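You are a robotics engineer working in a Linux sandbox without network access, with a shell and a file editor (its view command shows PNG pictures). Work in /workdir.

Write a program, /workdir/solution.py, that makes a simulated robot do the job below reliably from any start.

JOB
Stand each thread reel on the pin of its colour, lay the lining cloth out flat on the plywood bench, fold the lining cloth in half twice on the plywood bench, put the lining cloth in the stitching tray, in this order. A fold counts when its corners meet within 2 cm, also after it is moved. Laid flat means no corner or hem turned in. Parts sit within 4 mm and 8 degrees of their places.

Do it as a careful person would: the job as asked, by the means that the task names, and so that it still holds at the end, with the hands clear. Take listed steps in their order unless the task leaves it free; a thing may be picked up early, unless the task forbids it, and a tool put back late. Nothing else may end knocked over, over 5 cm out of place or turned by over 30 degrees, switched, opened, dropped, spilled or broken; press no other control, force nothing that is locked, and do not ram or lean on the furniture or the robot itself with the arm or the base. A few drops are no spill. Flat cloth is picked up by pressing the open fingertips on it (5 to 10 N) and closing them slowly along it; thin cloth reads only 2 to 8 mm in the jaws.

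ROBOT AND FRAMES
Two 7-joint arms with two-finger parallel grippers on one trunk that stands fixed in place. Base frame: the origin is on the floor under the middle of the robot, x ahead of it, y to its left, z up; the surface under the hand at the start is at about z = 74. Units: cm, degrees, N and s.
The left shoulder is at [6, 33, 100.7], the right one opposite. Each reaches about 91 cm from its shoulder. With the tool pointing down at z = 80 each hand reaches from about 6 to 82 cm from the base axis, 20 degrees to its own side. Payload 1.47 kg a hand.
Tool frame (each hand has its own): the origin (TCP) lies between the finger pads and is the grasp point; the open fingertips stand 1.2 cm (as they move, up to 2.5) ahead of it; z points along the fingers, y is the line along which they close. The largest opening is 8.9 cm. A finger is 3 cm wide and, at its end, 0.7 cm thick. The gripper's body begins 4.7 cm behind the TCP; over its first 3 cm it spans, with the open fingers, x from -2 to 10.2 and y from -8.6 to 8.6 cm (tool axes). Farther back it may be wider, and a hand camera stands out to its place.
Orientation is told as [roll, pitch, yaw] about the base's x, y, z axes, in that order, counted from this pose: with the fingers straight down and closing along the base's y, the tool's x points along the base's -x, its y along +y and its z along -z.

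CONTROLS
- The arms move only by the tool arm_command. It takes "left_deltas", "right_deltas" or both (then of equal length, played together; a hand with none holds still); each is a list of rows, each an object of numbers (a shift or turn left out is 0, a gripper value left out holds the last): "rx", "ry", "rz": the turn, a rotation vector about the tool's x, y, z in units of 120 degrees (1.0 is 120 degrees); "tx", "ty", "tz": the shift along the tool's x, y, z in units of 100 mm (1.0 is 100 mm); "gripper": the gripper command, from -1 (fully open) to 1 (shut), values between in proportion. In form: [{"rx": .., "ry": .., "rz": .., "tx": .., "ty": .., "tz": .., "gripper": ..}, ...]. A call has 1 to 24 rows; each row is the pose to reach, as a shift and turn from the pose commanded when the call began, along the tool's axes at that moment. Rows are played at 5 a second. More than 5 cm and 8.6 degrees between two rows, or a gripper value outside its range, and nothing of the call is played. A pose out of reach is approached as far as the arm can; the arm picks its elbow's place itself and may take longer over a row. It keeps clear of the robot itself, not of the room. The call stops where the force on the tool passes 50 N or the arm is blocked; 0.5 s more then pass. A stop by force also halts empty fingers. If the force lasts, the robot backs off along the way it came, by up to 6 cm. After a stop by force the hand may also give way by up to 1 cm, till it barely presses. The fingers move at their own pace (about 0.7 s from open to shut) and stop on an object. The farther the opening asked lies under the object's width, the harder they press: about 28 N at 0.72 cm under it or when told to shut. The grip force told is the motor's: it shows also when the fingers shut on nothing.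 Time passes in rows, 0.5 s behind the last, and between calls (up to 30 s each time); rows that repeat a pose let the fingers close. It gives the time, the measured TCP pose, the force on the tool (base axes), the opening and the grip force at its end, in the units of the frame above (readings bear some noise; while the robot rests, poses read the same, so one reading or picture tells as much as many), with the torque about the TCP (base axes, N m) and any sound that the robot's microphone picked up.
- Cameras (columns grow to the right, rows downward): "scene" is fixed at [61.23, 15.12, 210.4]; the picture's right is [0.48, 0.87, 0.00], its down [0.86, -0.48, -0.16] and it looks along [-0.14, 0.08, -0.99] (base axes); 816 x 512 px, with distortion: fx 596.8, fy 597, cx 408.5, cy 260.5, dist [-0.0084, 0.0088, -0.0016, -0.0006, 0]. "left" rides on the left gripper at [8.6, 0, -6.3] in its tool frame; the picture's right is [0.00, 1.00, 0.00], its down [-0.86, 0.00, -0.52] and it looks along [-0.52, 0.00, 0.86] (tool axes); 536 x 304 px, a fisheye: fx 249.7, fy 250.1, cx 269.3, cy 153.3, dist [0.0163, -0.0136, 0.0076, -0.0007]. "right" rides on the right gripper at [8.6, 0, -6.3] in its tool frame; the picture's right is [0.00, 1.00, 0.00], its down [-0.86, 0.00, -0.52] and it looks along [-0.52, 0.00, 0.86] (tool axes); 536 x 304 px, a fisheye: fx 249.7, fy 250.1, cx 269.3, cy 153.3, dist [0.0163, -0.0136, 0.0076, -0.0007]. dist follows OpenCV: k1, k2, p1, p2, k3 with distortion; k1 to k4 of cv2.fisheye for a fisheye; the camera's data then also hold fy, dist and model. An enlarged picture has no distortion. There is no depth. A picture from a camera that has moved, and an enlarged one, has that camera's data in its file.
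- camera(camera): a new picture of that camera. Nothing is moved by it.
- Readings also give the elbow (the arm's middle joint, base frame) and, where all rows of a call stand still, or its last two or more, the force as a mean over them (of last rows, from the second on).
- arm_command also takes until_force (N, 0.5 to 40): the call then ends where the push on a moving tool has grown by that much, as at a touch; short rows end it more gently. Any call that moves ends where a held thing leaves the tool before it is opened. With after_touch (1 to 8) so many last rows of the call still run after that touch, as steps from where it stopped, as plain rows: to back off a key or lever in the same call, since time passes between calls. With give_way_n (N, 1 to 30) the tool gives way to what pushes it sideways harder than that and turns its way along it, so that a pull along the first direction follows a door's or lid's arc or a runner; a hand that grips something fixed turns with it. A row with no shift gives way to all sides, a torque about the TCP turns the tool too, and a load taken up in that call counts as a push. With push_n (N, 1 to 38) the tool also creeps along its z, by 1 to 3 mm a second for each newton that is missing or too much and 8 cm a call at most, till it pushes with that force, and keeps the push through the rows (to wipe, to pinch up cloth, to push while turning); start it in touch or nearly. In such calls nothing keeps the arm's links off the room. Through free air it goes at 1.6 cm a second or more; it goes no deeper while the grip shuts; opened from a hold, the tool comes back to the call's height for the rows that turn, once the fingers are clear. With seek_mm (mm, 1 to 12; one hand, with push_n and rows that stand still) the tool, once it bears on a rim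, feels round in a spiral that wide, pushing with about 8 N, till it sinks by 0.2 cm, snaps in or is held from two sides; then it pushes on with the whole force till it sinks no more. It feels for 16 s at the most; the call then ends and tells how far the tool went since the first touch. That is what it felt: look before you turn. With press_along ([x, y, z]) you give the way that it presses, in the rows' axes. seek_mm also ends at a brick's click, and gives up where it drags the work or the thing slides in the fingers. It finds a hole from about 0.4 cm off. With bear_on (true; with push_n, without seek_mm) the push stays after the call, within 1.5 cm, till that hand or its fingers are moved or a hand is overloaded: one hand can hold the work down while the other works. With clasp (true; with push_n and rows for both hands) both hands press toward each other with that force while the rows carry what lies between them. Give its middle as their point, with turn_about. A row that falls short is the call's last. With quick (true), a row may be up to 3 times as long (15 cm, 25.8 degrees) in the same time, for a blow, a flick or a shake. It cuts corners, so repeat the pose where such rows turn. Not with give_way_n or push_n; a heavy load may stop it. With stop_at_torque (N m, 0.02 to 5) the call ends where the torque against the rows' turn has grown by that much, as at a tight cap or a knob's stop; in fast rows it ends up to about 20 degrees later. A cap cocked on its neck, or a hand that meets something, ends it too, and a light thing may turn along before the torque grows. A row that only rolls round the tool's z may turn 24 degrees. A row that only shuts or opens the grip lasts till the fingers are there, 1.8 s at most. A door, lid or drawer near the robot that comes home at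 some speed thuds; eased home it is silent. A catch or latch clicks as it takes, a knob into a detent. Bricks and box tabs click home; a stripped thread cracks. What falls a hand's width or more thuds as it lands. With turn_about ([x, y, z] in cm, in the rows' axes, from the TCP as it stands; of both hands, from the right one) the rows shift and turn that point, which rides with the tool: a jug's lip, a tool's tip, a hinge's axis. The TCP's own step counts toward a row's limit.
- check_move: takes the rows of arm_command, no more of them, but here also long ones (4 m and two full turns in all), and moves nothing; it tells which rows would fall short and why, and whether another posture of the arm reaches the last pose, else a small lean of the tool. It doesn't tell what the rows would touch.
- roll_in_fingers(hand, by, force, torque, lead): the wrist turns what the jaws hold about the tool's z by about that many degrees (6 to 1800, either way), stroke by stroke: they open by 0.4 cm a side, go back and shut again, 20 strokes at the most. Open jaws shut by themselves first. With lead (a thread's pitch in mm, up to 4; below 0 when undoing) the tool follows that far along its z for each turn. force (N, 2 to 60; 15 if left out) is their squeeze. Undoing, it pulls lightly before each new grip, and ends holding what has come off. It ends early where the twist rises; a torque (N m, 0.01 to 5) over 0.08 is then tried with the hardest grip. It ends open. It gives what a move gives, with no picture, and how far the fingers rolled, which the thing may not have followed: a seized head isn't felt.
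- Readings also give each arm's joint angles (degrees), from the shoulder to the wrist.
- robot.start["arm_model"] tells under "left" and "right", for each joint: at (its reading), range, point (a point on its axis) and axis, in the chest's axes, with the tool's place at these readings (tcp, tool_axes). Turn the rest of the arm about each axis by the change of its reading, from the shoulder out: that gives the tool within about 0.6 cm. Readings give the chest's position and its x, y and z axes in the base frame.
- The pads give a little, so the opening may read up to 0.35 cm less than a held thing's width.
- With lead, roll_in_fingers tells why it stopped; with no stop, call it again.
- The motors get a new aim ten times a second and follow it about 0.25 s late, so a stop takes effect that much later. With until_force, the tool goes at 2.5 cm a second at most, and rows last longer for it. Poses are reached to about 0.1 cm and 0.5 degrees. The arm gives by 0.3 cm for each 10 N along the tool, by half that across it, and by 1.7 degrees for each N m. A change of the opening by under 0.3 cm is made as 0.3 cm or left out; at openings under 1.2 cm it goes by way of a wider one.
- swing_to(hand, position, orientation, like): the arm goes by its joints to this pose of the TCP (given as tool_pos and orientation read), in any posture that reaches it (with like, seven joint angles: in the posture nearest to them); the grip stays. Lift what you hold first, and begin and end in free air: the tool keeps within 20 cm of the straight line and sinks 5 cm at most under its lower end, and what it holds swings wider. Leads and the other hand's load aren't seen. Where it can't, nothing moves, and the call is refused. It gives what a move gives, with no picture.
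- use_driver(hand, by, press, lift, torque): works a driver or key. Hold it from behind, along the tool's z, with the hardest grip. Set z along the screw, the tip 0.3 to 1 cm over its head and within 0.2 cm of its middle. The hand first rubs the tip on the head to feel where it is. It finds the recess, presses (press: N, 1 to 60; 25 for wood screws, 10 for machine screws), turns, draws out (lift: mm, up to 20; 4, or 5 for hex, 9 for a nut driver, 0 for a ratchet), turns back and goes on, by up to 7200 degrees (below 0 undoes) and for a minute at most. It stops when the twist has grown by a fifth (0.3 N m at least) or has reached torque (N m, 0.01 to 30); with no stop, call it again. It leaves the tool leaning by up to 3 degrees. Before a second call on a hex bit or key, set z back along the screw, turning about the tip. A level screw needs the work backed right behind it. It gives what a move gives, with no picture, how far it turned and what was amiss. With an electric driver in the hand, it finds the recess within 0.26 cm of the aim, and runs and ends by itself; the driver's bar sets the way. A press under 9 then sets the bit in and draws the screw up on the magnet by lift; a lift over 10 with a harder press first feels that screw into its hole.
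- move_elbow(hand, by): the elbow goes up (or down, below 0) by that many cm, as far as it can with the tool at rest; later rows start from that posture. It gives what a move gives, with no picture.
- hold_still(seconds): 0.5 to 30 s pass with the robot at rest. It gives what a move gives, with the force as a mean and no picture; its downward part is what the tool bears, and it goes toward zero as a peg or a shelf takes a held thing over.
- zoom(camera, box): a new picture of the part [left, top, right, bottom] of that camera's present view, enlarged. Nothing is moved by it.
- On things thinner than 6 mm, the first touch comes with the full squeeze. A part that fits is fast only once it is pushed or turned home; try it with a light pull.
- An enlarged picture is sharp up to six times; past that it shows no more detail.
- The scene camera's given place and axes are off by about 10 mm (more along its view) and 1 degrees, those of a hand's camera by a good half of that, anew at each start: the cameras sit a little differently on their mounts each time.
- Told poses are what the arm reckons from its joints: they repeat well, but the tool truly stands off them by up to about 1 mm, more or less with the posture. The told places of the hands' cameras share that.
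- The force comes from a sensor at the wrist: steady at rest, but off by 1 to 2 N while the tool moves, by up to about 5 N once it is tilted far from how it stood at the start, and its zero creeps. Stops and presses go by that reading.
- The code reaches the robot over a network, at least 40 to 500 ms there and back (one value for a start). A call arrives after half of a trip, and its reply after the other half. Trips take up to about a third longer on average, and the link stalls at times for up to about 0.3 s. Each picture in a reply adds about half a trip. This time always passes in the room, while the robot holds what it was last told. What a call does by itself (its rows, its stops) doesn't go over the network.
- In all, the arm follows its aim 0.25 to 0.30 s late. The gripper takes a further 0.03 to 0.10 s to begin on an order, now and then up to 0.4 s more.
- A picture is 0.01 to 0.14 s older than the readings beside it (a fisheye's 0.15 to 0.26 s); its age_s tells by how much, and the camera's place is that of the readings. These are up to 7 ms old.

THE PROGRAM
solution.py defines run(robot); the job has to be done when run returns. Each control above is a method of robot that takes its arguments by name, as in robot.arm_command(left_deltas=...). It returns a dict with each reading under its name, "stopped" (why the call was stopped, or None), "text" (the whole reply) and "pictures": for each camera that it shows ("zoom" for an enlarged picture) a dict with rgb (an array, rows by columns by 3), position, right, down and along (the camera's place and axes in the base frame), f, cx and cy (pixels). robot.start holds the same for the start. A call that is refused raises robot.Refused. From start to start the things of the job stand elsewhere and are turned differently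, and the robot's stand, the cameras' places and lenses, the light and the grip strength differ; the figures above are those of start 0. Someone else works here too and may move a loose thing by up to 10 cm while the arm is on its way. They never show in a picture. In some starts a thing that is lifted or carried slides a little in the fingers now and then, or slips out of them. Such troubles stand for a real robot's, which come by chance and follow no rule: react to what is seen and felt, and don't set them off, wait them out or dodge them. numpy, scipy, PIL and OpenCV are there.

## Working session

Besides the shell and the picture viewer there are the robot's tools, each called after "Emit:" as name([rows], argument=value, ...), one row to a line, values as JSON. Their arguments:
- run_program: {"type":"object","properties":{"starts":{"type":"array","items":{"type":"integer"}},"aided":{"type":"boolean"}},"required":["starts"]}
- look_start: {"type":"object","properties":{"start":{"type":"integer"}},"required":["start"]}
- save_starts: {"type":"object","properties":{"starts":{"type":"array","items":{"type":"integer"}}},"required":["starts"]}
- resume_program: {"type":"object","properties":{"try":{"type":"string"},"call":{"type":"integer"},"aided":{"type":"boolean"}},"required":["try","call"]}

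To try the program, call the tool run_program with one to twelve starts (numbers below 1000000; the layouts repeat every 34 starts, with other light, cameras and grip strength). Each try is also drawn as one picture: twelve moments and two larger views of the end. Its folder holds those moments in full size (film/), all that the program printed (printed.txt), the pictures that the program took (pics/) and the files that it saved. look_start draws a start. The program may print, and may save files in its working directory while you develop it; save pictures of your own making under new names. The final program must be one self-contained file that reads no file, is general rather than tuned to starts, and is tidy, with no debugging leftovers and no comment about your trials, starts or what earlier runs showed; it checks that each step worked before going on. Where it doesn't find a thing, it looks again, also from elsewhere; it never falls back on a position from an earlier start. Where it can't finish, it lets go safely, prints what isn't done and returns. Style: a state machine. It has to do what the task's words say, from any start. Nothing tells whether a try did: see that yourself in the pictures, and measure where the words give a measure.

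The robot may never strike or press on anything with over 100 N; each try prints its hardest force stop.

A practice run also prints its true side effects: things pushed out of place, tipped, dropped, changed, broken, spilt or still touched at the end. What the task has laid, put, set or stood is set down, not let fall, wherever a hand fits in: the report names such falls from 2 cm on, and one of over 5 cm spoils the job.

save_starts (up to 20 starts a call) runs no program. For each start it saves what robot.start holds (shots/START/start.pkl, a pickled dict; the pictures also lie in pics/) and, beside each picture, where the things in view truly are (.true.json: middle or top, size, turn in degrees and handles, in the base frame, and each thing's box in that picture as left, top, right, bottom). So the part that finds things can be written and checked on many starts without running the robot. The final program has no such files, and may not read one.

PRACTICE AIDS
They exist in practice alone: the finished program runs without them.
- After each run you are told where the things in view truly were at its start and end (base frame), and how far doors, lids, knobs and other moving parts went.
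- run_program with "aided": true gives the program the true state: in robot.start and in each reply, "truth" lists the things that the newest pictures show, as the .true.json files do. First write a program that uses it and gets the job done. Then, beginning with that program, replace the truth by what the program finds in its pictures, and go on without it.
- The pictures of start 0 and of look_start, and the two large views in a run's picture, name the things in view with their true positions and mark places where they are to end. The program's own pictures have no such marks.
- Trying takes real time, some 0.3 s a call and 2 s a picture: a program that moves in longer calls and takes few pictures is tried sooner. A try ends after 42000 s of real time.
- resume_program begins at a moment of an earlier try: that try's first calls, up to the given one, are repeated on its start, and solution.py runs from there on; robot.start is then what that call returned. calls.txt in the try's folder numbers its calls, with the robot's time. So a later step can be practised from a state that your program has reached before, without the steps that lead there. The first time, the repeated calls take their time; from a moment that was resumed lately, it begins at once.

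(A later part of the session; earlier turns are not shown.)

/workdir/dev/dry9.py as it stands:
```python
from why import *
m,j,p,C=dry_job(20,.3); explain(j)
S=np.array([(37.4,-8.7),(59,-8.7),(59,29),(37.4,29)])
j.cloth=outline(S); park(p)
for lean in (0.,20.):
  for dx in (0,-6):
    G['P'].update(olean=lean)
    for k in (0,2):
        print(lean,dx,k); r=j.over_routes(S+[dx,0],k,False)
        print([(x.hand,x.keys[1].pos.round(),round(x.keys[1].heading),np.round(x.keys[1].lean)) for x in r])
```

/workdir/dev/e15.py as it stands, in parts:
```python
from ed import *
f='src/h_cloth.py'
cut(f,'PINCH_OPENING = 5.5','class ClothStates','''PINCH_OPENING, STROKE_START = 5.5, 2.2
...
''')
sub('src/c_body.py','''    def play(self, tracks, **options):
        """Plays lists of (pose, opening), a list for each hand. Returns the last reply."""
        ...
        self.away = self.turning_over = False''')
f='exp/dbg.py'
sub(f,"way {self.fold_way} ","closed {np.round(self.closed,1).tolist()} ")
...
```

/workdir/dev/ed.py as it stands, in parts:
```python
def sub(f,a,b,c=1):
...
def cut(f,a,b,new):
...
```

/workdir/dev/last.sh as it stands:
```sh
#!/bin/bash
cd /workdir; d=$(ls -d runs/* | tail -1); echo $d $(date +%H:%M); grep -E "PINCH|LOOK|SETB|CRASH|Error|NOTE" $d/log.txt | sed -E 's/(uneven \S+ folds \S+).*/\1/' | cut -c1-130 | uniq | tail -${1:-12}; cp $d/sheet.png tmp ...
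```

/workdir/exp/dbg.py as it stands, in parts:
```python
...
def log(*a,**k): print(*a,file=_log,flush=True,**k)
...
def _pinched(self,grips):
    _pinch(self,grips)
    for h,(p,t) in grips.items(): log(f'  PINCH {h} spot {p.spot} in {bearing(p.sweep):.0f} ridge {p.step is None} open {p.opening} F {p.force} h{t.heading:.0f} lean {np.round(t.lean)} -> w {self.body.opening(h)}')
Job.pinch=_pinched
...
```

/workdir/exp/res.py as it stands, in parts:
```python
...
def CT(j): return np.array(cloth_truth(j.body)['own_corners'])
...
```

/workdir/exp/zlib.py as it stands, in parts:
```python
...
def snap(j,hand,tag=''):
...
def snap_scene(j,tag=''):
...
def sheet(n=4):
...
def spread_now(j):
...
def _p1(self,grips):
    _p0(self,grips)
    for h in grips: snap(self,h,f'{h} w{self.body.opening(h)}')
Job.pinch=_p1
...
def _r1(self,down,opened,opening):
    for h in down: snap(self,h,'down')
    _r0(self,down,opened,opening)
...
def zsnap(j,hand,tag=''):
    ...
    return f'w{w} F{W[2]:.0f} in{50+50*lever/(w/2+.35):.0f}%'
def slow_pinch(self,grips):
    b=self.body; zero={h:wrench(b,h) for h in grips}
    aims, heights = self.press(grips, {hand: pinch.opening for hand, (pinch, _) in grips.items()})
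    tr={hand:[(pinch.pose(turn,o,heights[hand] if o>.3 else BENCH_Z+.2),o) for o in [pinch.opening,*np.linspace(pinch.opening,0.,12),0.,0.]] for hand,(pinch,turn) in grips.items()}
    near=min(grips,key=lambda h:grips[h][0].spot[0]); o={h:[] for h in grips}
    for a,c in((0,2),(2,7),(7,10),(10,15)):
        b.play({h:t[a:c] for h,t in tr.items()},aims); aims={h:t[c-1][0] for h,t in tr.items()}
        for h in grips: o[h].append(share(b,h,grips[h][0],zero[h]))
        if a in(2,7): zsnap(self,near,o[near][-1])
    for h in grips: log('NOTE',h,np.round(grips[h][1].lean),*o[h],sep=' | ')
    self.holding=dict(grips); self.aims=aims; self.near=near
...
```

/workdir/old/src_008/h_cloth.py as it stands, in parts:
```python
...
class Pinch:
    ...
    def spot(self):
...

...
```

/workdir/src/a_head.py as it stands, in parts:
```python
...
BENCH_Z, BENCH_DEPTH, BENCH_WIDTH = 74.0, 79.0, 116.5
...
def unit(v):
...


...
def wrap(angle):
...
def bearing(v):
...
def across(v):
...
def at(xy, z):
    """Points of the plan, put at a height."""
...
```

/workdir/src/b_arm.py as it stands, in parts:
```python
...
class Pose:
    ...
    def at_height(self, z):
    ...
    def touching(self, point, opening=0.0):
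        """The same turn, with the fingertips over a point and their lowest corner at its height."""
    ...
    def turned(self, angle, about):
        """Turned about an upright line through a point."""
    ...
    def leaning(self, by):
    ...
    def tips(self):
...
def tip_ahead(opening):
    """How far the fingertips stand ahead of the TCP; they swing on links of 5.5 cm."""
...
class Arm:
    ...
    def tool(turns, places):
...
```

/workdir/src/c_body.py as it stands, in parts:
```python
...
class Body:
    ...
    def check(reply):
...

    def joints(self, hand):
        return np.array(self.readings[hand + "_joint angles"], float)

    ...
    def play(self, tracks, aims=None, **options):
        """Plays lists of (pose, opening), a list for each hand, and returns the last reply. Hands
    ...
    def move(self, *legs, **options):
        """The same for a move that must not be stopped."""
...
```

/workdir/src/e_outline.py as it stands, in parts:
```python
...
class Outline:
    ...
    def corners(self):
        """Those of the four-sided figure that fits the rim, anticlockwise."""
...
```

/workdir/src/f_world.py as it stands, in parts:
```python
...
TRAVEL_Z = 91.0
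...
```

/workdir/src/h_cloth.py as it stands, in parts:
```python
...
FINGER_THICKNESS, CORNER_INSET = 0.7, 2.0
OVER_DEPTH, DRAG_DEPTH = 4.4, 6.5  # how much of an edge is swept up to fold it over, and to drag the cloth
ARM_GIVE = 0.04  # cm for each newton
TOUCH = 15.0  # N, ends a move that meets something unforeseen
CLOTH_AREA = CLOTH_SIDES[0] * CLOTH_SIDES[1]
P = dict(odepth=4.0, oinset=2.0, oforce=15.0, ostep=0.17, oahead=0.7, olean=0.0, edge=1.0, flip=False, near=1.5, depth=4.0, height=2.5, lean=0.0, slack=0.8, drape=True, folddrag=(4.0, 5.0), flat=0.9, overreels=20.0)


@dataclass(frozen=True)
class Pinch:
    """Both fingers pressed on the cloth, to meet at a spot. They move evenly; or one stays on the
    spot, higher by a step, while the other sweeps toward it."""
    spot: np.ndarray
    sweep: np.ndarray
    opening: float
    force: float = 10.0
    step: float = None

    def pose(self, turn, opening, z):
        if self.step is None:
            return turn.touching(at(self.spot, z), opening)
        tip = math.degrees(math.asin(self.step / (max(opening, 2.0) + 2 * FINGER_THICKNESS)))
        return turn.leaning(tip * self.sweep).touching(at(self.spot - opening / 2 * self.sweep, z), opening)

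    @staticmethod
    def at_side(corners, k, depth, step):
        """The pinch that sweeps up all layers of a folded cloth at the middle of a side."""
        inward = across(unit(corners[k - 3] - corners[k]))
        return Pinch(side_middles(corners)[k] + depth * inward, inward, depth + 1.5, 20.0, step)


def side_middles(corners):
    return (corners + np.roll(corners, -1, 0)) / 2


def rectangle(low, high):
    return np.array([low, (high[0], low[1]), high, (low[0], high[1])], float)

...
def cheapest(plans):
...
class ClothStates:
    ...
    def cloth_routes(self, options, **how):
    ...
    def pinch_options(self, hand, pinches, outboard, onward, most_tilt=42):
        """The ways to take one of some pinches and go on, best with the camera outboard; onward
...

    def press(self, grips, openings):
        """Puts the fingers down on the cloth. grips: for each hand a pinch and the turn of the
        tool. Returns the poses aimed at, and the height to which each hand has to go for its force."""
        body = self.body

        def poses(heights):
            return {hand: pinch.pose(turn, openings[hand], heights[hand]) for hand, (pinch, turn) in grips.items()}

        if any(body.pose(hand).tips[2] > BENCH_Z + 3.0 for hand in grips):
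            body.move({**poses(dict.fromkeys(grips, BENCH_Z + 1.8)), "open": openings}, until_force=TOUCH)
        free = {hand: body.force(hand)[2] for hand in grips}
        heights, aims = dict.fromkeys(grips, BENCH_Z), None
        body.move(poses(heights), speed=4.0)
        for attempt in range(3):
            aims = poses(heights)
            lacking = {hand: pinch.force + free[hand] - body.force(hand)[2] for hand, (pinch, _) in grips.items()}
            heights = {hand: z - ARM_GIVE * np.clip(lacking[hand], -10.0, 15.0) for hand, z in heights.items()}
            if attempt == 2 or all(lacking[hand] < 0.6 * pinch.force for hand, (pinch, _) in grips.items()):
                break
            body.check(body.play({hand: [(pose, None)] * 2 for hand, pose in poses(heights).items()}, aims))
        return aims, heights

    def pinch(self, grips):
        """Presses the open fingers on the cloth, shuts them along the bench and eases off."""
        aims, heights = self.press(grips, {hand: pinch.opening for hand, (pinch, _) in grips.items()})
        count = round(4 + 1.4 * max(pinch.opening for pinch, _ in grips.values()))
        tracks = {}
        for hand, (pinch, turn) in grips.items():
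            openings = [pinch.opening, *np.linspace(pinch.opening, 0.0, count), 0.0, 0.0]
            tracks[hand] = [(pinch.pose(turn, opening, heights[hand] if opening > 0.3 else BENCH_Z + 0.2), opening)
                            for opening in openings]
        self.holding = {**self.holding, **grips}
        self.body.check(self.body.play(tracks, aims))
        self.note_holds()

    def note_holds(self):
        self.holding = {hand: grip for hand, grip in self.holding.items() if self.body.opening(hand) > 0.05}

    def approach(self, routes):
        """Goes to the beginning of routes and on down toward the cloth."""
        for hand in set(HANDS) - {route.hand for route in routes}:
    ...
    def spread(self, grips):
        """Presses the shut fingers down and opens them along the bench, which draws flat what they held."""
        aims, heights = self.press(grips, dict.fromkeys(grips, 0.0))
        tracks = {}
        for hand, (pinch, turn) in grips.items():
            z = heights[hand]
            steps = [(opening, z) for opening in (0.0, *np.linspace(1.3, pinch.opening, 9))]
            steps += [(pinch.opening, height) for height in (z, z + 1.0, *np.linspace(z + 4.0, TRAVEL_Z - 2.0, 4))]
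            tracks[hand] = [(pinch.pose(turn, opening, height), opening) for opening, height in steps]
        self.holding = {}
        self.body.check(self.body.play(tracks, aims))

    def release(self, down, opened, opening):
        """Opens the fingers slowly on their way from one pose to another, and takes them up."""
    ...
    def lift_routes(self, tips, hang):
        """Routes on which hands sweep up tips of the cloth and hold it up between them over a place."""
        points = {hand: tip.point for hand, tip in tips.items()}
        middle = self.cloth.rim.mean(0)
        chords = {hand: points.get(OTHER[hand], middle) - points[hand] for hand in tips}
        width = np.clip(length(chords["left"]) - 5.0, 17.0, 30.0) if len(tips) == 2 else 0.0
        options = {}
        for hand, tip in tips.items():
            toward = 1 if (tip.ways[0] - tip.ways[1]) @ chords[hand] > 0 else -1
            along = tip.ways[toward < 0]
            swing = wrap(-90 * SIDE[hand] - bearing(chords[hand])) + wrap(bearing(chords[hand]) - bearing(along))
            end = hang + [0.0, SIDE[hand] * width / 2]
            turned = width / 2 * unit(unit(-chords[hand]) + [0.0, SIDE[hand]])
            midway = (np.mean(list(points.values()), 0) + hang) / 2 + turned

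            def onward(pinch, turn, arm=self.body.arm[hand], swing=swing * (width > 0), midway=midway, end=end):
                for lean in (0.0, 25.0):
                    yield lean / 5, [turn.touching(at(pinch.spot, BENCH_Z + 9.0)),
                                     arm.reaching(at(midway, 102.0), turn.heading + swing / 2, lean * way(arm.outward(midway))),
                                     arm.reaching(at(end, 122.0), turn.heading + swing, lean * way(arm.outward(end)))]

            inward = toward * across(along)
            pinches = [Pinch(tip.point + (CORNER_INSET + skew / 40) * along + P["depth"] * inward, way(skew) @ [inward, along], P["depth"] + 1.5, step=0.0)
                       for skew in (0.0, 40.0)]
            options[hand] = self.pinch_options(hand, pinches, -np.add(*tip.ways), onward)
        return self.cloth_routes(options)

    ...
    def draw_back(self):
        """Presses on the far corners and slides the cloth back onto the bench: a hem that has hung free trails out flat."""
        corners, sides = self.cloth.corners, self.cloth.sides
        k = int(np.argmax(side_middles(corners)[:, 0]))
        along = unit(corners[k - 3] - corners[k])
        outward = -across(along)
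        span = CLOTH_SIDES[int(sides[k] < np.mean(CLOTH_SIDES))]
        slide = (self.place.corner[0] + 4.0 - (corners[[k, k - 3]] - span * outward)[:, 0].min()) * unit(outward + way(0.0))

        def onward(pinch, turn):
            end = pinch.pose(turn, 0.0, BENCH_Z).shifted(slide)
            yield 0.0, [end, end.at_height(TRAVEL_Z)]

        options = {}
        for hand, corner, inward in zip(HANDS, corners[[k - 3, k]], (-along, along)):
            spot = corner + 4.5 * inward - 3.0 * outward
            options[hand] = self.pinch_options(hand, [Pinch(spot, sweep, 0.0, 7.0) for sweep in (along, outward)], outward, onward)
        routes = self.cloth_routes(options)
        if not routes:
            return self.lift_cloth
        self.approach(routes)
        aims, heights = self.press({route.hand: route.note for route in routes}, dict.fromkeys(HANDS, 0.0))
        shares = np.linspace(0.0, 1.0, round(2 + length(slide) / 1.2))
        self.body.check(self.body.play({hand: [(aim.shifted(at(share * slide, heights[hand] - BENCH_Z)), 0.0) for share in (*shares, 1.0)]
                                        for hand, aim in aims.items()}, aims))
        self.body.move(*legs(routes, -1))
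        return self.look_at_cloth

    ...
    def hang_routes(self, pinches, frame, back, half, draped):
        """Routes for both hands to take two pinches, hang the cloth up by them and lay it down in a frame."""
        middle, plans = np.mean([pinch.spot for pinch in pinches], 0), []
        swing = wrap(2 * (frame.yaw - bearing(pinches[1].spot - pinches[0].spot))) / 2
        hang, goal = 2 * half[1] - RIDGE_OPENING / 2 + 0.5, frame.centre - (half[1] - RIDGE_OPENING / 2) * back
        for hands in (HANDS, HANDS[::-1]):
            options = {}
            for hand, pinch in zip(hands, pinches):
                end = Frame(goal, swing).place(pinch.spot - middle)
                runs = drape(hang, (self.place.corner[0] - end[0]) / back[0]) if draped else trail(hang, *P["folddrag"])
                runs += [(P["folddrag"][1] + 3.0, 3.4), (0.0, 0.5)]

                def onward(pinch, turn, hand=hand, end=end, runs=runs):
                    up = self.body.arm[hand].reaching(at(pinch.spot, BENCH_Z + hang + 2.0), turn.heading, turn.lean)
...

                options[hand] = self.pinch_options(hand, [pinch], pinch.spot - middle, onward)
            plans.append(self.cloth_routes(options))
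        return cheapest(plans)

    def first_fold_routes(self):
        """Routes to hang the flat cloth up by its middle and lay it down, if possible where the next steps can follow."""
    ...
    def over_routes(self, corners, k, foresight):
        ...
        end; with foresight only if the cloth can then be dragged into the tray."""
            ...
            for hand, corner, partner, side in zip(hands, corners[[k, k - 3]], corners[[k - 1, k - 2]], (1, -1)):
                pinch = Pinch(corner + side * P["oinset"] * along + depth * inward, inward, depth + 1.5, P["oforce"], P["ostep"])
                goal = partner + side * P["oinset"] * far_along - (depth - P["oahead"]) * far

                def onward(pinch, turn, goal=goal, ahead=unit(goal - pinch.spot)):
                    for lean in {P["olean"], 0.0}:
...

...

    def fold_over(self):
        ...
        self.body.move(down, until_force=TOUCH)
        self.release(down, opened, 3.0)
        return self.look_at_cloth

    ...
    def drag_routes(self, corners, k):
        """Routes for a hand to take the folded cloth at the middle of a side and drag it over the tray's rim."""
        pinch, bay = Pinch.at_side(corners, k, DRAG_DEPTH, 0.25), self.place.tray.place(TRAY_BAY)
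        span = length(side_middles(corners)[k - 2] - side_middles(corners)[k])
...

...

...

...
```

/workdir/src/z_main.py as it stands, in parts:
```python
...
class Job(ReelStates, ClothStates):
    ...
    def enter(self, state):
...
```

View /workdir/tmp/a.png

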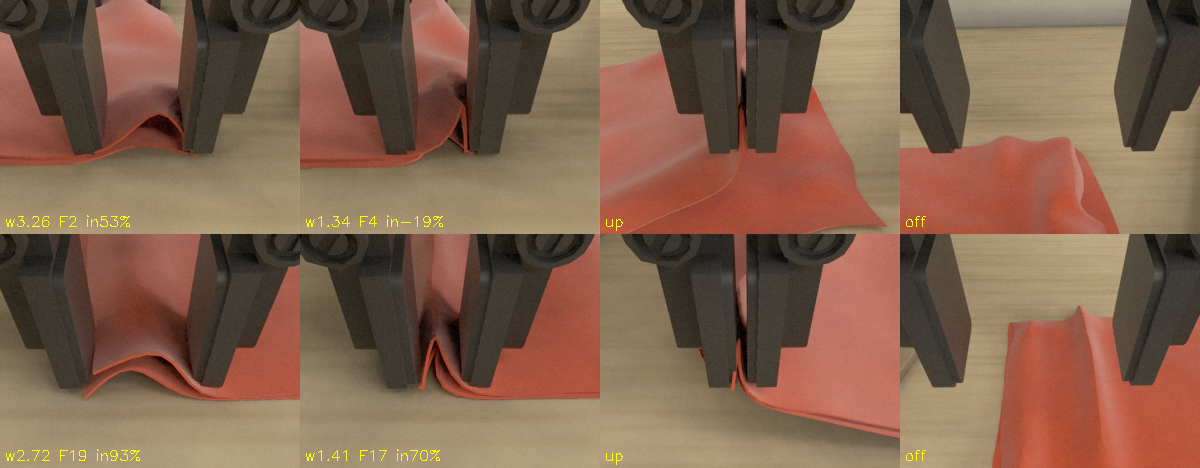

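```bash
cd /workdir; sed -n 108,150p src/b_arm.py; cat > /tmp/e.py <<'EOF'
from ed import *
f='src/h_cloth.py'
cut(f,'@dataclass(frozen=True)\nclass Pinch','def side_middles','''@dataclass(frozen=True)
class Pinch:
    """Both fingers pressed on the cloth, to meet at a spot. They move evenly; or one is the anchor
    on the spot while the other sweeps toward it, with the tool perhaps canted by some degrees."""
    spot: np.ndarray
    sweep: np.ndarray
    opening: float
    force: float = 10.0
    anchored: bool = False
    layered: bool = False
    cant: float = 0.0

    def pose(self, turn, opening, z):
        middle = self.spot - self.anchored * opening / 2 * self.sweep
        return turn.leaning(self.cant * self.sweep).touching(at(middle, z), opening)

    def anchor_share(self, wrench):
        """How much of the push the anchor bears, from the force and the torque on the tool."""
        force, torque = np.split(wrench, 2)
        moment = -100.0 * torque[:2] @ across(self.sweep) - tip_ahead(self.opening) * force[:2] @ self.sweep
        return np.clip(0.5 + moment / (max(force[2], 3.0) * (self.opening + FINGER_THICKNESS)), 0.0, 1.0)

    @staticmethod
    def from_edge(point, inward, depth):
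        """The pinch that sweeps up all layers of a folded cloth from a point of its edge."""
        return Pinch(point + depth * inward, inward, depth + 1.5, P["oforce"], True, True)


''')
cut(f,'    def press(self','    def note_holds','''    def press(self, grips, openings):
        """Puts the fingers down on the cloth till they push as they should; on several layers
        most with the anchor, so that the lower ones can't slide off under it. grips: for each hand
        a pinch and the turn of the tool. Returns the poses last aimed at, and better grips and heights."""
        body = self.body

        def poses():
            return {hand: pinch.pose(turn, openings[hand], heights[hand]) for hand, (pinch, turn) in grips.items()}

        grips, heights = dict(grips), dict.fromkeys(grips, BENCH_Z + 1.8)
        if any(body.pose(hand).tips[2] > BENCH_Z + 3.0 for hand in grips):
            body.move({**poses(), "open": openings}, until_force=TOUCH)
        free, heights = {hand: body.wrench(hand) for hand in grips}, dict.fromkeys(grips, BENCH_Z - 0.1)
        body.move(poses(), speed=4.0)
        for attempts_left in range(4, -1, -1):
            aims, settled = poses(), True
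            for hand, (pinch, turn) in grips.items():
                wrench = body.wrench(hand) - free[hand]
                lacking = np.clip(pinch.force - wrench[2], -10.0, 12.0)
                excess = (pinch.anchor_share(wrench) - 0.78) * (pinch.layered and wrench[2] > 6.0)
                settled &= lacking < (6.0 if pinch.layered else 9.0) and abs(excess) < 0.19
                heights[hand] -= ARM_GIVE * lacking
                grips[hand] = replace(pinch, cant=pinch.cant + 1.6 * excess), turn
            if settled or not attempts_left:
                return aims, grips, heights
            body.check(body.play({hand: [(pose, None)] for hand, pose in poses().items()}, aims))

    def pinch(self, grips):
        """Presses the open fingers on the cloth, shuts them along the bench and eases off."""
        aims, grips, heights = self.press(grips, {hand: pinch.opening for hand, (pinch, _) in grips.items()})
        count = round(4 + 1.4 * max(pinch.opening for pinch, _ in grips.values()))
        tracks = {}
        for hand, (pinch, turn) in grips.items():
            openings = [pinch.opening, *np.linspace(pinch.opening, 0.0, count), 0.0, 0.0]
            tracks[hand] = [(pinch.pose(turn, opening, heights[hand] if opening > 0.3 else BENCH_Z + 0.2), opening)
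                            for opening in openings]
        self.holding = {**self.holding, **grips}
        self.body.check(self.body.play(tracks, aims))
        self.note_holds()

''')
sub(f,'aims, heights = self.press(grips, dict.fromkeys(grips, 0.0))','aims, grips, heights = self.press(grips, dict.fromkeys(grips, 0.0))')
sub(f,'aims, heights = self.press({route.hand','aims, _, heights = self.press({route.hand')
sub(f,'P["depth"] + 1.5, step=0.0)','P["depth"] + 1.5, anchored=True)')
sub(f,'pinch = Pinch(corner + side * P["oinset"] * along + depth * inward, inward, depth + 1.5, P["oforce"], P["ostep"])','pinch = Pinch.from_edge(corner + side * P["oinset"] * along, inward, depth)')
cut(f,'''                def onward(pinch, turn, goal=goal, ahead''','''            plans.append(self.cloth_routes(options))
        return cheapest(plans)

    def fold_over''','''                def onward(pinch, turn, goal=goal, ahead=unit(goal - pinch.spot), arm=self.body.arm[hand]):
                    for lean, tilt in itertools.product({P["olean"], 0.0}, (0.0, 15.0, -15.0)):
                        end = turn.turned(wrap(bearing(far) - bearing(inward)), turn.pos).leaning(tilt * far_along - lean * far)
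                        opened = end.touching(at(goal, BENCH_Z + P["odrop"]), P["oopen"])
                        yield abs(tilt) / 2 - lean, [
                            turn.touching(at(pinch.spot + 0.5 * ahead, BENCH_Z + 2.5)), turn.touching(at(pinch.spot + 8.0 * ahead, BENCH_Z + 10.0)),
                            end.touching(at(goal - 12.0 * ahead, BENCH_Z + 10.0)), end.touching(at(goal - 2.3 * ahead, BENCH_Z + 3.5)),
                            end.touching(at(goal, BENCH_Z + P["odrop"])), opened, opened.at_height(TRAVEL_Z)]

                options[hand] = self.pinch_options(hand, [pinch], -side * along, onward, 7)
''')
sub(f,'self.release(down, opened, 3.0)','self.release(down, opened, P["oopen"])')
sub(f,'ostep=0.17,','odrop=0.7, oopen=3.0,')
sub(f,'pinch, bay = Pinch.at_side(corners, k, DRAG_DEPTH, 0.25), self','pinch, bay = Pinch.from_edge(side_middles(corners)[k], across(unit(corners[k - 3] - corners[k])), DRAG_DEPTH), self')
sub('src/c_body.py','''    def joints(self, hand):''','''    def wrench(self, hand):
        return np.concatenate([self.force(hand), self.readings[hand + "_wrist_torque"]])

    def joints(self, hand):''')
sub('exp/dbg.py','ridge {p.step is None}','ridge {not p.anchored} cant {self.holding[h][0].cant if h in self.holding else 0:.1f}')
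cut('exp/zlib.py','def slow_pinch',None,'')
sub('exp/zlib.py',"for h in grips: snap(self,h,f'{h} w{self.body.opening(h)}')","for h in grips: zsnap(self,h,f'{h} w{self.body.opening(h)}')")
sub('exp/zlib.py',"for h in down: snap(self,h,'down')","for h in down: zsnap(self,h,'down')")
EOF
cd dev; PYTHONPATH=. python /tmp/e.py; cd ..; cat >> exp/dbg.py <<'EOF'
_share=Pinch.anchor_share
def _shared(self,w):
    s=_share(self,w)
    if self.layered: log(f'  SHARE {self.spot.round()} F{w[2]:.0f} {s:.2f} cant {self.cant:.1f}')
    return s
Pinch.anchor_share=_shared
EOF
sed -i 's/"PINCH/"SHARE|PINCH/' dev/last.sh; cat >> exp/zlib.py <<'EOF'
def note(j,tag):
    C=CT(j); log('NOTE',tag,'S',spread_now(j),' '.join(','.join(f'{v:.1f}' for v in c) for c in C))
EOF
cat > exp/z2.py <<'EOF'
def experiment(name,j):
    j.folds=1; j.enter(j.look_at_cloth)
    j.enter(j.fold_over); j.enter(j.look_at_cloth); note(j,'F2'); snap_scene(j,spread_now(j)); sheet(5)
EOF
./build.sh exp/dbg.py; cd dev; sed -i 's/for lean in (0.,20.)/for lean in (0.,)/' dry9.py; python dry9.py | cut -c1-200; cd ..; ./build.sh exp/dbg.py exp/res.py exp/zlib.py exp/z2.py
```

```text
        """The same pose, with its heading within half a turn of where a roll of the wrist points."""
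        near = self.outward(pose.pos) + self.side * roll
        return replace(pose, heading=near + wrap(pose.heading - near))

    def links(self, joints):
        """Each link's turn and the place of its joint."""
        count = len(joints)
        turn = np.broadcast_to(np.eye(3), (count, 3, 3))
        place = np.broadcast_to(self.shoulder, (count, 3))
        turns, places = [], []
        for k in range(7):
            place = place + turn @ (JOINT_POINTS[k] - JOINT_POINTS[max(k - 1, 0)])
            angle = np.radians(joints[:, k]) * (1.0 if k % 2 else -self.side)
            a, b, fixed = (2, 0, 1) if k % 2 else (0, 1, 2)
            step = np.zeros((count, 3, 3))
            step[:, fixed, fixed] = 1.0
            step[:, a, a] = step[:, b, b] = np.cos(angle)
            step[:, b, a] = np.sin(angle)
            step[:, a, b] = -step[:, b, a]
            turn = turn @ step
            turns.append(turn)
            places.append(place)
        return np.stack(turns, 1), np.stack(places, 1)

    @staticmethod
    def tool(turns, places):
        return places[:, 6] + turns[:, 6] @ (TCP_POINT - JOINT_POINTS[6]), turns[:, 6] * [-1.0, -1.0, 1.0]

    def step_toward(self, joints, pos, axes, swivel=None):
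        """One least-motion step toward tool poses. With swivel (degrees, outward positive)
        the elbow is steered too. Returns the new joints and the miss before the step, in cm."""
        turns, places = self.links(joints)
        tcp, tool_axes = self.tool(turns, places)
        spin = np.where((np.arange(7) % 2 == 1)[:, None], turns[..., 1], -self.side * turns[..., 2])
        jacobian = np.concatenate([np.cross(spin, tcp[:, None] - places) / 50.0, spin], 2)
        twist = 0.5 * np.cross(tool_axes, axes, axis=1).sum(2)
        error = np.concatenate([(pos - tcp) / 50.0, twist], 1)
        miss = 50.0 * length(error)
        if swivel is not None:
            tips = np.cross(spin, spin[:, 3:4])[..., 2:] * (np.arange(7) < 3)[:, None]
            wanted = -self.side * np.sin(np.radians(swivel))
            jacobian = np.concatenate([jacobian, 0.3 * tips], 2)
            error = np.column_stack([error, 0.3 * (wanted - spin[:, 3, 2])])
0.0 0 0
    | left ok 11 | right ok 2 | apart -6.7 leg 2 | 
    | right ok 14 | left ok 35 | FOUND
[('right', array([39., -7., 76.]), 180, array([ 7., -0.])), ('left', array([57., -7., 76.]), 0, array([0., 0.]))]
0.0 0 2
    | left ok 23 | right ok 32 | FOUND
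    no grip ['right']
[('right', array([39., 28., 76.]), 180, array([7., 0.])), ('left', array([57., 28., 76.]), 0, array([-7., -0.]))]
0.0 -6 0
    | left ok 10 | right ok 10 | apart -3.2 leg 8 | 
    | right ok 18 | left ok 26 | FOUND
[('right', array([33., -7., 76.]), 180, array([-0.,  0.])), ('left', array([51., -7., 76.]), 0, array([-7.,  0.]))]
0.0 -6 2
    | left ok 9 | right ok 46 | apart -0.5 leg 0 | 
    no grip ['right']
[]
```

Emit:
resume_program(try="035_start54", call=214, aided=true)

```text
start 54: the program ran to its end; ended at 526 s after 31 calls; force stops 0; side effects: none; picture: runs/042_start54/film.png
truly, at the start (base frame, cm): stitching tray middle [53.5, -31.5, 76.7], turned -107.0 degrees; thread reel middle [48.2, 25.4, 76.8], turned 66.0 degrees; thread reel middle [65.4, 40.9, 76.8], turned 28.0 degrees; thread reel middle [46.1, 39.0, 77.7], turned -103.0 degrees; thread reel middle [52.1, 37.6, 77.7], turned -103.0 degrees; thread reel middle [55.7, 26.3, 76.8], turned 60.0 degrees; lining cloth middle [50.4, 6.6, 76.1], its own corners [[56.4, 12.8, 74.1], [61.0, 2.3, 74.1], [47.2, -4.9, 74.1], [38.3, 17.3, 74.1]], 28% lying open; plywood bench top [64.5, 0.7, 74.0], turned -90.0 degrees; stitching tray top [50.1, -30.4, 74.5], turned -107.0 degrees; reel board middle [46.1, 39.0, 74.4], turned -103.0 degrees
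truly, at the end (base frame, cm): stitching tray middle [53.5, -31.5, 76.7], turned -107.0 degrees; thread reel middle [55.7, 44.8, 76.8], turned 81.0 degrees; thread reel middle [65.4, 40.9, 76.8], turned 28.0 degrees; thread reel middle [46.1, 39.0, 77.7], turned -103.0 degrees; thread reel middle [52.1, 37.6, 77.7], turned -103.0 degrees; thread reel middle [51.9, 49.4, 76.8], turned 87.0 degrees; lining cloth middle [48.2, 18.5, 74.5], its own corners [[36.9, 27.9, 74.1], [50.4, 7.3, 74.6], [37.6, 23.3, 74.4], [36.6, 27.1, 74.1]], 25% lying open; plywood bench top [64.5, 0.7, 74.0], turned -90.0 degrees; stitching tray top [50.1, -30.4, 74.5], turned -107.0 degrees; reel board middle [46.1, 39.0, 74.4], turned -103.0 degrees
```

```bash
/workdir/dev/last.sh 16
```

```text
runs/042_start54 03:12
  LOOK #2 area 825 sides [37.82 21.77 37.41 21.72] uneven 0.3 folds 1
  SHARE [39. -5.] F4 0.93 cant 0.0
  SHARE [57. -5.] F4 0.85 cant 0.0
  SHARE [39. -5.] F12 0.45 cant 0.0
  SHARE [57. -5.] F10 0.96 cant 0.0
  SHARE [39. -5.] F14 0.47 cant -0.5
  SHARE [57. -5.] F11 0.97 cant 0.3
  SHARE [39. -5.] F14 0.45 cant -1.0
  SHARE [57. -5.] F12 1.00 cant 0.6
  SHARE [39. -5.] F12 0.65 cant -1.6
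  SHARE [57. -5.] F14 0.85 cant 0.9
  PINCH right spot [39.25 -4.67] in 90 ridge False cant -1.8 open 5.5 F 15.0 h180 lean [7. 0.] -> w 0.26
  PINCH left spot [57.02 -4.62] in 90 ridge False cant 1.1 open 5.5 F 15.0 h0 lean [0. 0.] -> w 0.26
  LOOK #26 area 393 sides [16.07 22.37 21.97 21.89] uneven 5.0 folds None
NOTE F2 S 24.6 36.9,27.9,74.1 50.4,7.3,74.6 37.6,23.3,74.4 36.6,27.1,74.1
```

View /workdir/tmp/a.png

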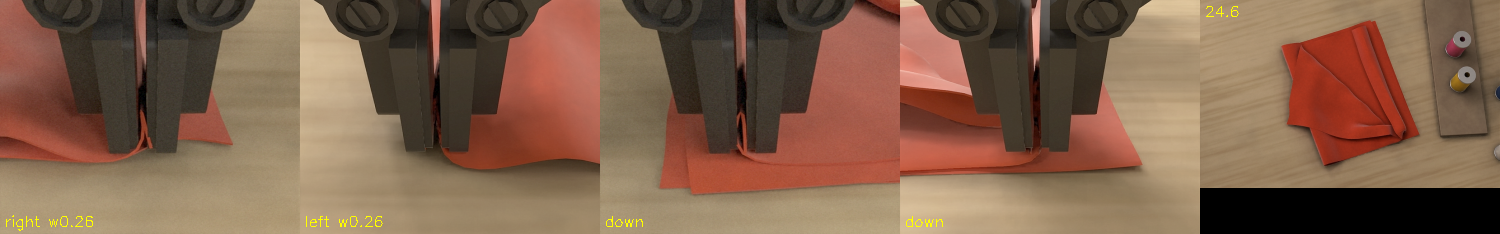

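```bash
cd /workdir; cat > dev/rows.py <<'EOF'
import sys,json,numpy as np
from scipy.spatial.transform import Rotation as R
np.set_printoptions(precision=2,suppress=True,linewidth=200)
d,a,b=sys.argv[1],int(sys.argv[2]),int(sys.argv[3])
for l in open(f'/workdir/runs/{d}/joints.jsonl'):
    j=json.loads(l)
    if a<=j['n']<=b and j['control']=='arm_command':
        for h in sys.argv[4:]:
            if h+'_deltas' in j['args']:
                r=j['args'][h+'_deltas'][-1]; z=-R.from_euler('xyz',j[h+'_orientation'],degrees=True).as_matrix()[:,2]
                print(j['n'],h[0],'cmd rx %.2f tz %.2f'%(r['rx']*120,r['tz']*10),np.array(j[h+'_tool_pos']),np.degrees(z[:2]),j[h+'_width'],np.array(j[h+'_ft_force']),np.array(j[h+'_wrist_torque']))
EOF
python dev/rows.py 042_start54 5 14 right; python dev/rows.py 042_start54 5 14 left; grep -E "^      C" runs/042_start54/log.txt | uniq | cut -c1-100
```

```text
5 r cmd rx -0.30 tz 7.62 [38.95 -7.39 83.35] [6.98 0.12] 5.5 [ 0.  -0.2  0.2] [ 0.04  0.   -0.01]
6 r cmd rx 0.10 tz 5.17 [39.01 -7.41 78.1 ] [6.98 0.12] 5.5 [-0.1 -0.4  0.5] [ 0.07 -0.02  0.02]
7 r cmd rx 0.10 tz 1.84 [39.05 -7.37 76.5 ] [7.08 0.32] 5.57 [-0.1 -0.3  4.2] [0.17 0.05 0.02]
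8 r cmd rx 0.00 tz 0.45 [39.09 -7.23 76.41] [7.08 0.44] 5.7 [-3.2 -0.7 12.1] [0.03 0.17 0.02]
9 r cmd rx 0.52 tz 0.10 [39.12 -7.21 76.39] [6.88 0.09] 5.73 [-3.4 -1.8 14.3] [0.01 0.17 0.03]
10 r cmd rx 0.50 tz 0.02 [39.13 -7.06 76.38] [ 7.18 -0.47] 5.73 [-3.1 -0.1 14.6] [ 0.03  0.11 -0.08]
11 r cmd rx 0.53 tz 0.00 [39.15 -7.02 76.37] [ 7.18 -0.76] 5.73 [-1.9  1.6 12.8] [ 0.23  0.14 -0.04]
12 r cmd rx 0.20 tz -1.21 [38.96 -4.57 76.84] [ 6.88 -1.6 ] 0.26 [ 0.4 -0.7  1. ] [0.08 0.03 0.01]
5 l cmd rx -0.10 tz 7.86 [57.05 -7.48 83.12] [-0.   0.1] 5.44 [ 0.5 -0.6  0.4] [0.09 0.05 0.  ]
6 l cmd rx -0.10 tz 5.14 [57.   -7.43 78.04] [0.  0.1] 5.44 [ 0.4 -0.6  0.7] [ 0.09  0.05 -0.01]
7 l cmd rx -0.10 tz 1.96 [57.07 -7.38 76.33] [-0.1 -0.3] 5.47 [-0.4 -0.1  4.3] [0.18 0.1  0.02]
8 l cmd rx 0.00 tz 0.46 [57.12 -7.39 76.28] [ 0.1 -0.1] 5.57 [-1.6  1.3 10.5] [0.41 0.15 0.05]
9 l cmd rx 0.29 tz 0.19 [57.12 -7.41 76.22] [0.3 0.4] 5.6 [-2.5  1.9 11.8] [0.47 0.17 0.08]
10 l cmd rx 0.31 tz 0.14 [57.17 -7.45 76.21] [0.29 0.5 ] 5.6 [-2.5  2.3 13.1] [0.54 0.18 0.08]
11 l cmd rx 0.35 tz 0.08 [57.21 -7.48 76.18] [0.19 0.9 ] 5.6 [-2.5  2.1 14.5] [0.45 0.18 0.08]
12 l cmd rx 0.12 tz -1.38 [57.   -4.65 76.6 ] [-0.1  0.9] 0.26 [-0.1 -1.1  1.2] [ 0.12  0.08 -0.01]
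      C 37.5,29.1,74.1 37.3,-8.7,74.1 37.4,-8.8,74.1 37.4,28.7,74.1 0.51 74.5
      C 37.5,29.1,74.1 37.3,-8.6,74.1 37.4,-8.8,74.1 37.4,28.7,74.1 0.51 74.5
      C 37.5,29.1,74.1 37.3,-8.6,74.1 37.5,-8.8,74.1 37.4,28.7,74.1 0.51 74.6
      C 37.5,29.1,74.1 37.3,-8.6,74.1 37.5,-8.8,74.1 37.4,28.7,74.1 0.51 74.5
      C 37.5,29.1,74.1 37.3,-8.6,74.1 37.5,-8.9,74.1 37.4,28.7,74.1 0.51 74.5
      C 36.9,27.9,74.1 38.2,-7.0,74.2 37.5,-4.7,74.3 36.6,27.1,74.1 0.46 76.4
      C 36.9,27.9,74.1 50.4,6.0,74.1 37.5,23.4,77.5 36.6,27.1,74.1 0.26 79.9
      C 36.9,27.9,74.1 50.5,7.6,74.3 37.5,25.8,74.7 36.6,27.1,74.1 0.25 77.2
      C 36.9,27.9,74.1 50.4,7.4,74.5 37.5,24.5,74.6 36.6,27.1,74.1 0.25 76.3
      C 36.9,27.9,74.1 50.4,7.3,74.6 37.6,23.3,74.4 36.6,27.1,74.1 0.25 76.3
```

```bash
cd /workdir; ls runs | sed 's/_.*//' | uniq -c | tr '\n' ' '; echo; ls old; for f in exp/y[1-9].py; do echo "== $f"; grep -vE "^\s*$" $f | cut -c1-170 | head -14; done | head -120
```

```text
      1 003       3 004       6 005      12 006      12 007      12 008      12 009      12 010      12 011       1 012       1 013      12 014      12 015      12 016       1 017       1 018       1 019       1 020       1 021       1 022       1 023       1 024       1 025       1 026       1 027       1 028       1 029       1 030       1 031      12 032      12 033      12 034      12 035       1 036       1 037       1 038       1 039       1 040       1 041       1 042 
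exp1
src1
src_008
src_010
src_014
src_015
src_016
src_032
src_033
src_036
== exp/y1.py
Q=dict(d=4.4,out=1.5,step=0.17,force=20.,inset=(2.2,2.2),beyond=-3.7,lean=0.0,high=11.,zrel=0.6,wrel=2.2)
def over_routes(self,corners,k):
    p,q=[corners[k],corners[k-3]],[corners[k-1],corners[k-2]]
    along=unit(p[1]-p[0]); inward=across(along); plans=[]
    for hands in (HANDS,HANDS[::-1]):
        options={}
        for hand,a,b,s,inset in zip(hands,p,q,(1,-1),Q['inset']):
            spot=a+s*inset*along+Q['d']*inward
            goal=b+s*inset*unit(q[1]-q[0])+Q['beyond']*inward
            def onward(pinch,turn,hand=hand,goal=goal):
                arm=self.body.arm[hand]; run=goal-pinch.spot; L=length(run); u=unit(run); H=Q['high']
                for tilt in (0,12,-12,24,-24):
                    end=turn.leaning(tilt*way(turn.heading)).leaning(-Q['lean']*u)
                    mid=turn.blend(end,.5)
== exp/y2.py
Q=dict(force=10.,tilt=0,inset=2.0,stages=(6.5,4.5,2.5,1.2,0.))
def snap(j,hands=HANDS,box=(148,70,388,304)):
    for h in hands: j.body.call('zoom',camera=h,box=list(box))
def spread(j):
    c=CT(j); return max(length(a-b) for a in c for b in c)
def out(*a): log(*a); print(*a)
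def experiment(name,j):
    body=j.body
    j.cloth=j.place.cloth_outline(); c=j.cloth.corners; C0=CT(j)
    P.update(tilt=(0,Q['tilt']),inset=(2.,Q['inset']),force=(10.,Q['force']))
    j.plan_carry=lambda *a:(0,[]); j.closed=[np.array([-1.,0.])]
    _,routes,closed=j.plan_fold(c,1)
    j.approach(routes); grips={r.hand:r.note for r in routes}
    oh=min(grips,key=lambda h:length(grips[h][0].spot-C0.mean(0)[:2]))
== exp/y3.py
Q=dict(force=6.,inset=2.0,first=5.2,second=6.5,heights=(4.,8.),pitch=0.)
def snap(j,hands=HANDS,box=(148,70,388,304)):
    for h in hands: j.body.call('zoom',camera=h,box=list(box))
def out(*a): log(*a); print(*a)
def experiment(name,j):
    body=j.body
    j.cloth=j.place.cloth_outline(); c=j.cloth.corners; C0=CT(j)
    P.update(tilt=(0,0),inset=(2.,Q['inset']),force=(10.,Q['force']),opening=(5.,Q['first']))
    j.plan_carry=lambda *a:(0,[]); j.closed=[np.array([-1.,0.])]
    _,routes,closed=j.plan_fold(c,1)
    j.approach(routes); grips={r.hand:r.note for r in routes}
    oh=min(grips,key=lambda h:length(grips[h][0].spot-C0.mean(0)[:2])); ch=OTHER[oh]
    grips[ch]=(replace(grips[ch][0],force=10.),grips[ch][1])
    j.pinch({ch:grips[ch]}); out('closed w',body.opening(ch),(CT(j)-C0)[:,1].round(1))
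== exp/y4.py
def out(*a): log(*a); print(*a)
def carry(j,side):
    body=j.body; P.update(carrydepth=4.6,carrystep=.28)
    routes=j.plan_carry(j.cloth.corners,[np.array(side)])[1]; C0=CT(j)
    j.approach(routes); j.pinch({r.hand:r.note for r in routes}); snap(j,[r.hand for r in routes]); out('pinched',[body.opening(r.hand) for r in routes],(CT(j)-C0).round(
    j.put_fold_down(routes); o=j.cloth=j.place.cloth_outline()
    out('CARRIED',f'spread {spread(j):.1f} area {o.area:.0f} sides {o.sides} uneven {o.unevenness:.1f} in {j.place.in_tray(o.rim)}',CT(j).tolist())
def experiment(name,j):
    j.cloth=j.place.cloth_outline(); body=j.body
    if name=='022_20:117':
        out(CT(j).tolist()); c=CT(j)[:,:2].mean(0)+[-1.,-1.]
        p=Pose.tilted(at(c,BENCH_Z),0.).touching(at(c,BENCH_Z+.15))
        j.place.go(body.best_route('left',[(0,[p.at_height(TRAVEL_Z),p])],0.,j.place.blocks()))
        body.move({'left':p.raised(3.),'open':{'left':0.}},{'left':p,'speed':3.}); out(body.force('left'),CT(j).tolist())
== exp/y5.py
K=dict(d=4.4,out=1.5,step=.3,force=20.,inset=(2.2,2.2),flip=1,zrel=.8,wrel=2.2,drags=(3.,1.),release='open',lead=2.0,single=9.3)
def out(*a): log(*a); print(*a)
def level_options(self,hand,pinch,outboard,onward,weight):
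    o=self.pinch_options(hand,[pinch],outboard,onward)
    return [(c+weight*abs(np.dot(n[1].lean,way(n[1].heading))),keys,n) for c,keys,n in o]
def carry_routes2(self,corners,closed,hands,quarter,skew,flip):
    tray=self.place.tray
    middles=(np.roll(corners,-1,0)+corners)/2; k=int(np.argmin(middles@closed[1]))
    along=unit(corners[k-3]-corners[k]); inward=across(along); span=length(middles[k-2]-middles[k]); hang=span-K['d']+.5
    back=way(tray.yaw+90*quarter+skew); swing=wrap(bearing(back)-bearing(inward)+180*flip)
    spare=2*TRAY_BAY_HALF[quarter%2]-span
    goal=tray.place(TRAY_BAY)+(K['d']+K['lead']-TRAY_BAY_HALF[quarter%2])*back
    drags=np.array(K['drags'])*min(1,(spare-K['lead']-1)/sum(K['drags']))
    options={}
== exp/y6.py
K=dict(d=5.8,out=1.5,step=.25,force=20.,flip=0,zrel=.8,wrel=3.0,drags=(4.,2.),lead=2.0,which=1)
def out(*a): log(*a); print(*a)
def corner_routes(self,corners,closed,hand,quarter,flip):
    tray=self.place.tray
    k=int(np.argmax(corners@np.sum(closed,0)*K['which'])); tip=corners[k]; diag=corners[k-2]-tip
    inward=unit(unit(corners[k-1]-tip)+unit(corners[k-3]-tip)); span=length(diag); hang=span-K['d']+1.
    back=way(tray.yaw+45+90*quarter); swing=wrap(bearing(back)-bearing(inward)+180*flip)
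    rim=tray.place(TRAY_BAY+np.sign(way(225+90*quarter))*TRAY_BAY_HALF)
    end=rim+(K['d']+1.41*K['lead'])*back
    def onward(pinch,turn):
        arm=self.body.arm[hand]
        for sw in (swing,swing-360*np.sign(swing)):
            turned=turn.turned(sw,turn.pos)
            lay=[arm.reaching(at(end+run*back,TRAY_FLOOR_Z+K['zrel']+h),turned.heading,turned.lean) for run,h in trail(hang,*K['drags'])]
== exp/y7.py
K=dict(d=6.5,out=1.5,step=.25,force=20.,zrel=.8,wrel=3.0,drags=(4.,2.),hand='right')
def out(*a): log(*a); print(*a)
def rel(j):
    c=CT(j); return (c-[*c[:,:2].mean(0),74]).round(1).tolist()
def hang_test(j,side,**k):
    K.update(k); body=j.body; corners=j.cloth.corners; C0=CT(j); hand=K['hand']
    middles=(np.roll(corners,-1,0)+corners)/2; k=int(np.argmax(middles@side)); inward=across(unit(corners[k-3]-corners[k])); span=length(middles[k-2]-middles[k]); hang=sp
    def onward(pinch,turn):
        arm=body.arm[hand]; end=pinch.spot-K.get('shift',0.)*inward
        lay=[arm.reaching(at(end+run*inward,BENCH_Z+K['zrel']+h),turn.heading,turn.lean) for run,h in trail(hang,*K['drags'])]
        yield 0.,[turn.touching(at(pinch.spot+.5*inward,BENCH_Z+2.5)),arm.reaching(at(pinch.spot+.2*hang*inward,BENCH_Z+9.),turn.heading,turn.lean),
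            arm.reaching(at(pinch.spot+.8*hang*inward,78.+hang),turn.heading,turn.lean),*lay,lay[-1].at_height(TRAVEL_Z)]
    routes=j.cloth_routes({hand:j.pinch_options(hand,[Pinch(middles[k]+K['d']*inward,inward,K['d']+K['out'],K['force'],step=K['step'])],np.array([1.,0]),onward)})
    j.approach(routes); H=[hand]; j.pinch({r.hand:r.note for r in routes}); snap(j,H); out('pinched',k,body.opening(hand),(CT(j)-C0).round(1).tolist())
== exp/y8.py
K=dict(d=6.5,out=1.5,step=.25,force=20.,zrel=.7,wrel=5.0,lean=30.,low=4.,high=10.,last=4.5,lead=3.0)
def out(*a): log(*a); print(*a)
def rel(j):
    c=CT(j); return (c-[*c[:,:2].mean(0),74]).round(1).tolist()
def drag_routes(self,corners,closed,hand,quarter):
    tray=self.place.tray
    middles=(np.roll(corners,-1,0)+corners)/2; k=int(np.argmax(middles@closed[-1])); inward=across(unit(corners[k-3]-corners[k])); span=length(middles[k-2]-middles[k])
    back=way(tray.yaw+90*quarter); half=TRAY_BAY_HALF[quarter%2]; rim=tray.place(TRAY_BAY)+(half+.5)*back
    end=tray.place(TRAY_BAY)-(half-K['d']-min(K['lead'],2*half-span-2.5))*back
    def onward(pinch,turn):
        arm=self.body.arm[hand]; a,b=pinch.spot,rim+6*back; L=length(b-a)/3
        t=np.linspace(0,1,6)[1:,None]; C=[a,a-L*inward,b+L*back,b]
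        pts=(1-t)**3*C[0]+3*t*(1-t)**2*C[1]+3*t*t*(1-t)*C[2]+t**3*C[3]; tan=(1-t)**2*(C[1]-C[0])+2*t*(1-t)*(C[2]-C[1])+t*t*(C[3]-C[2])
        def pose(p,z,w,lean=K['lean'],opening=0.):
```

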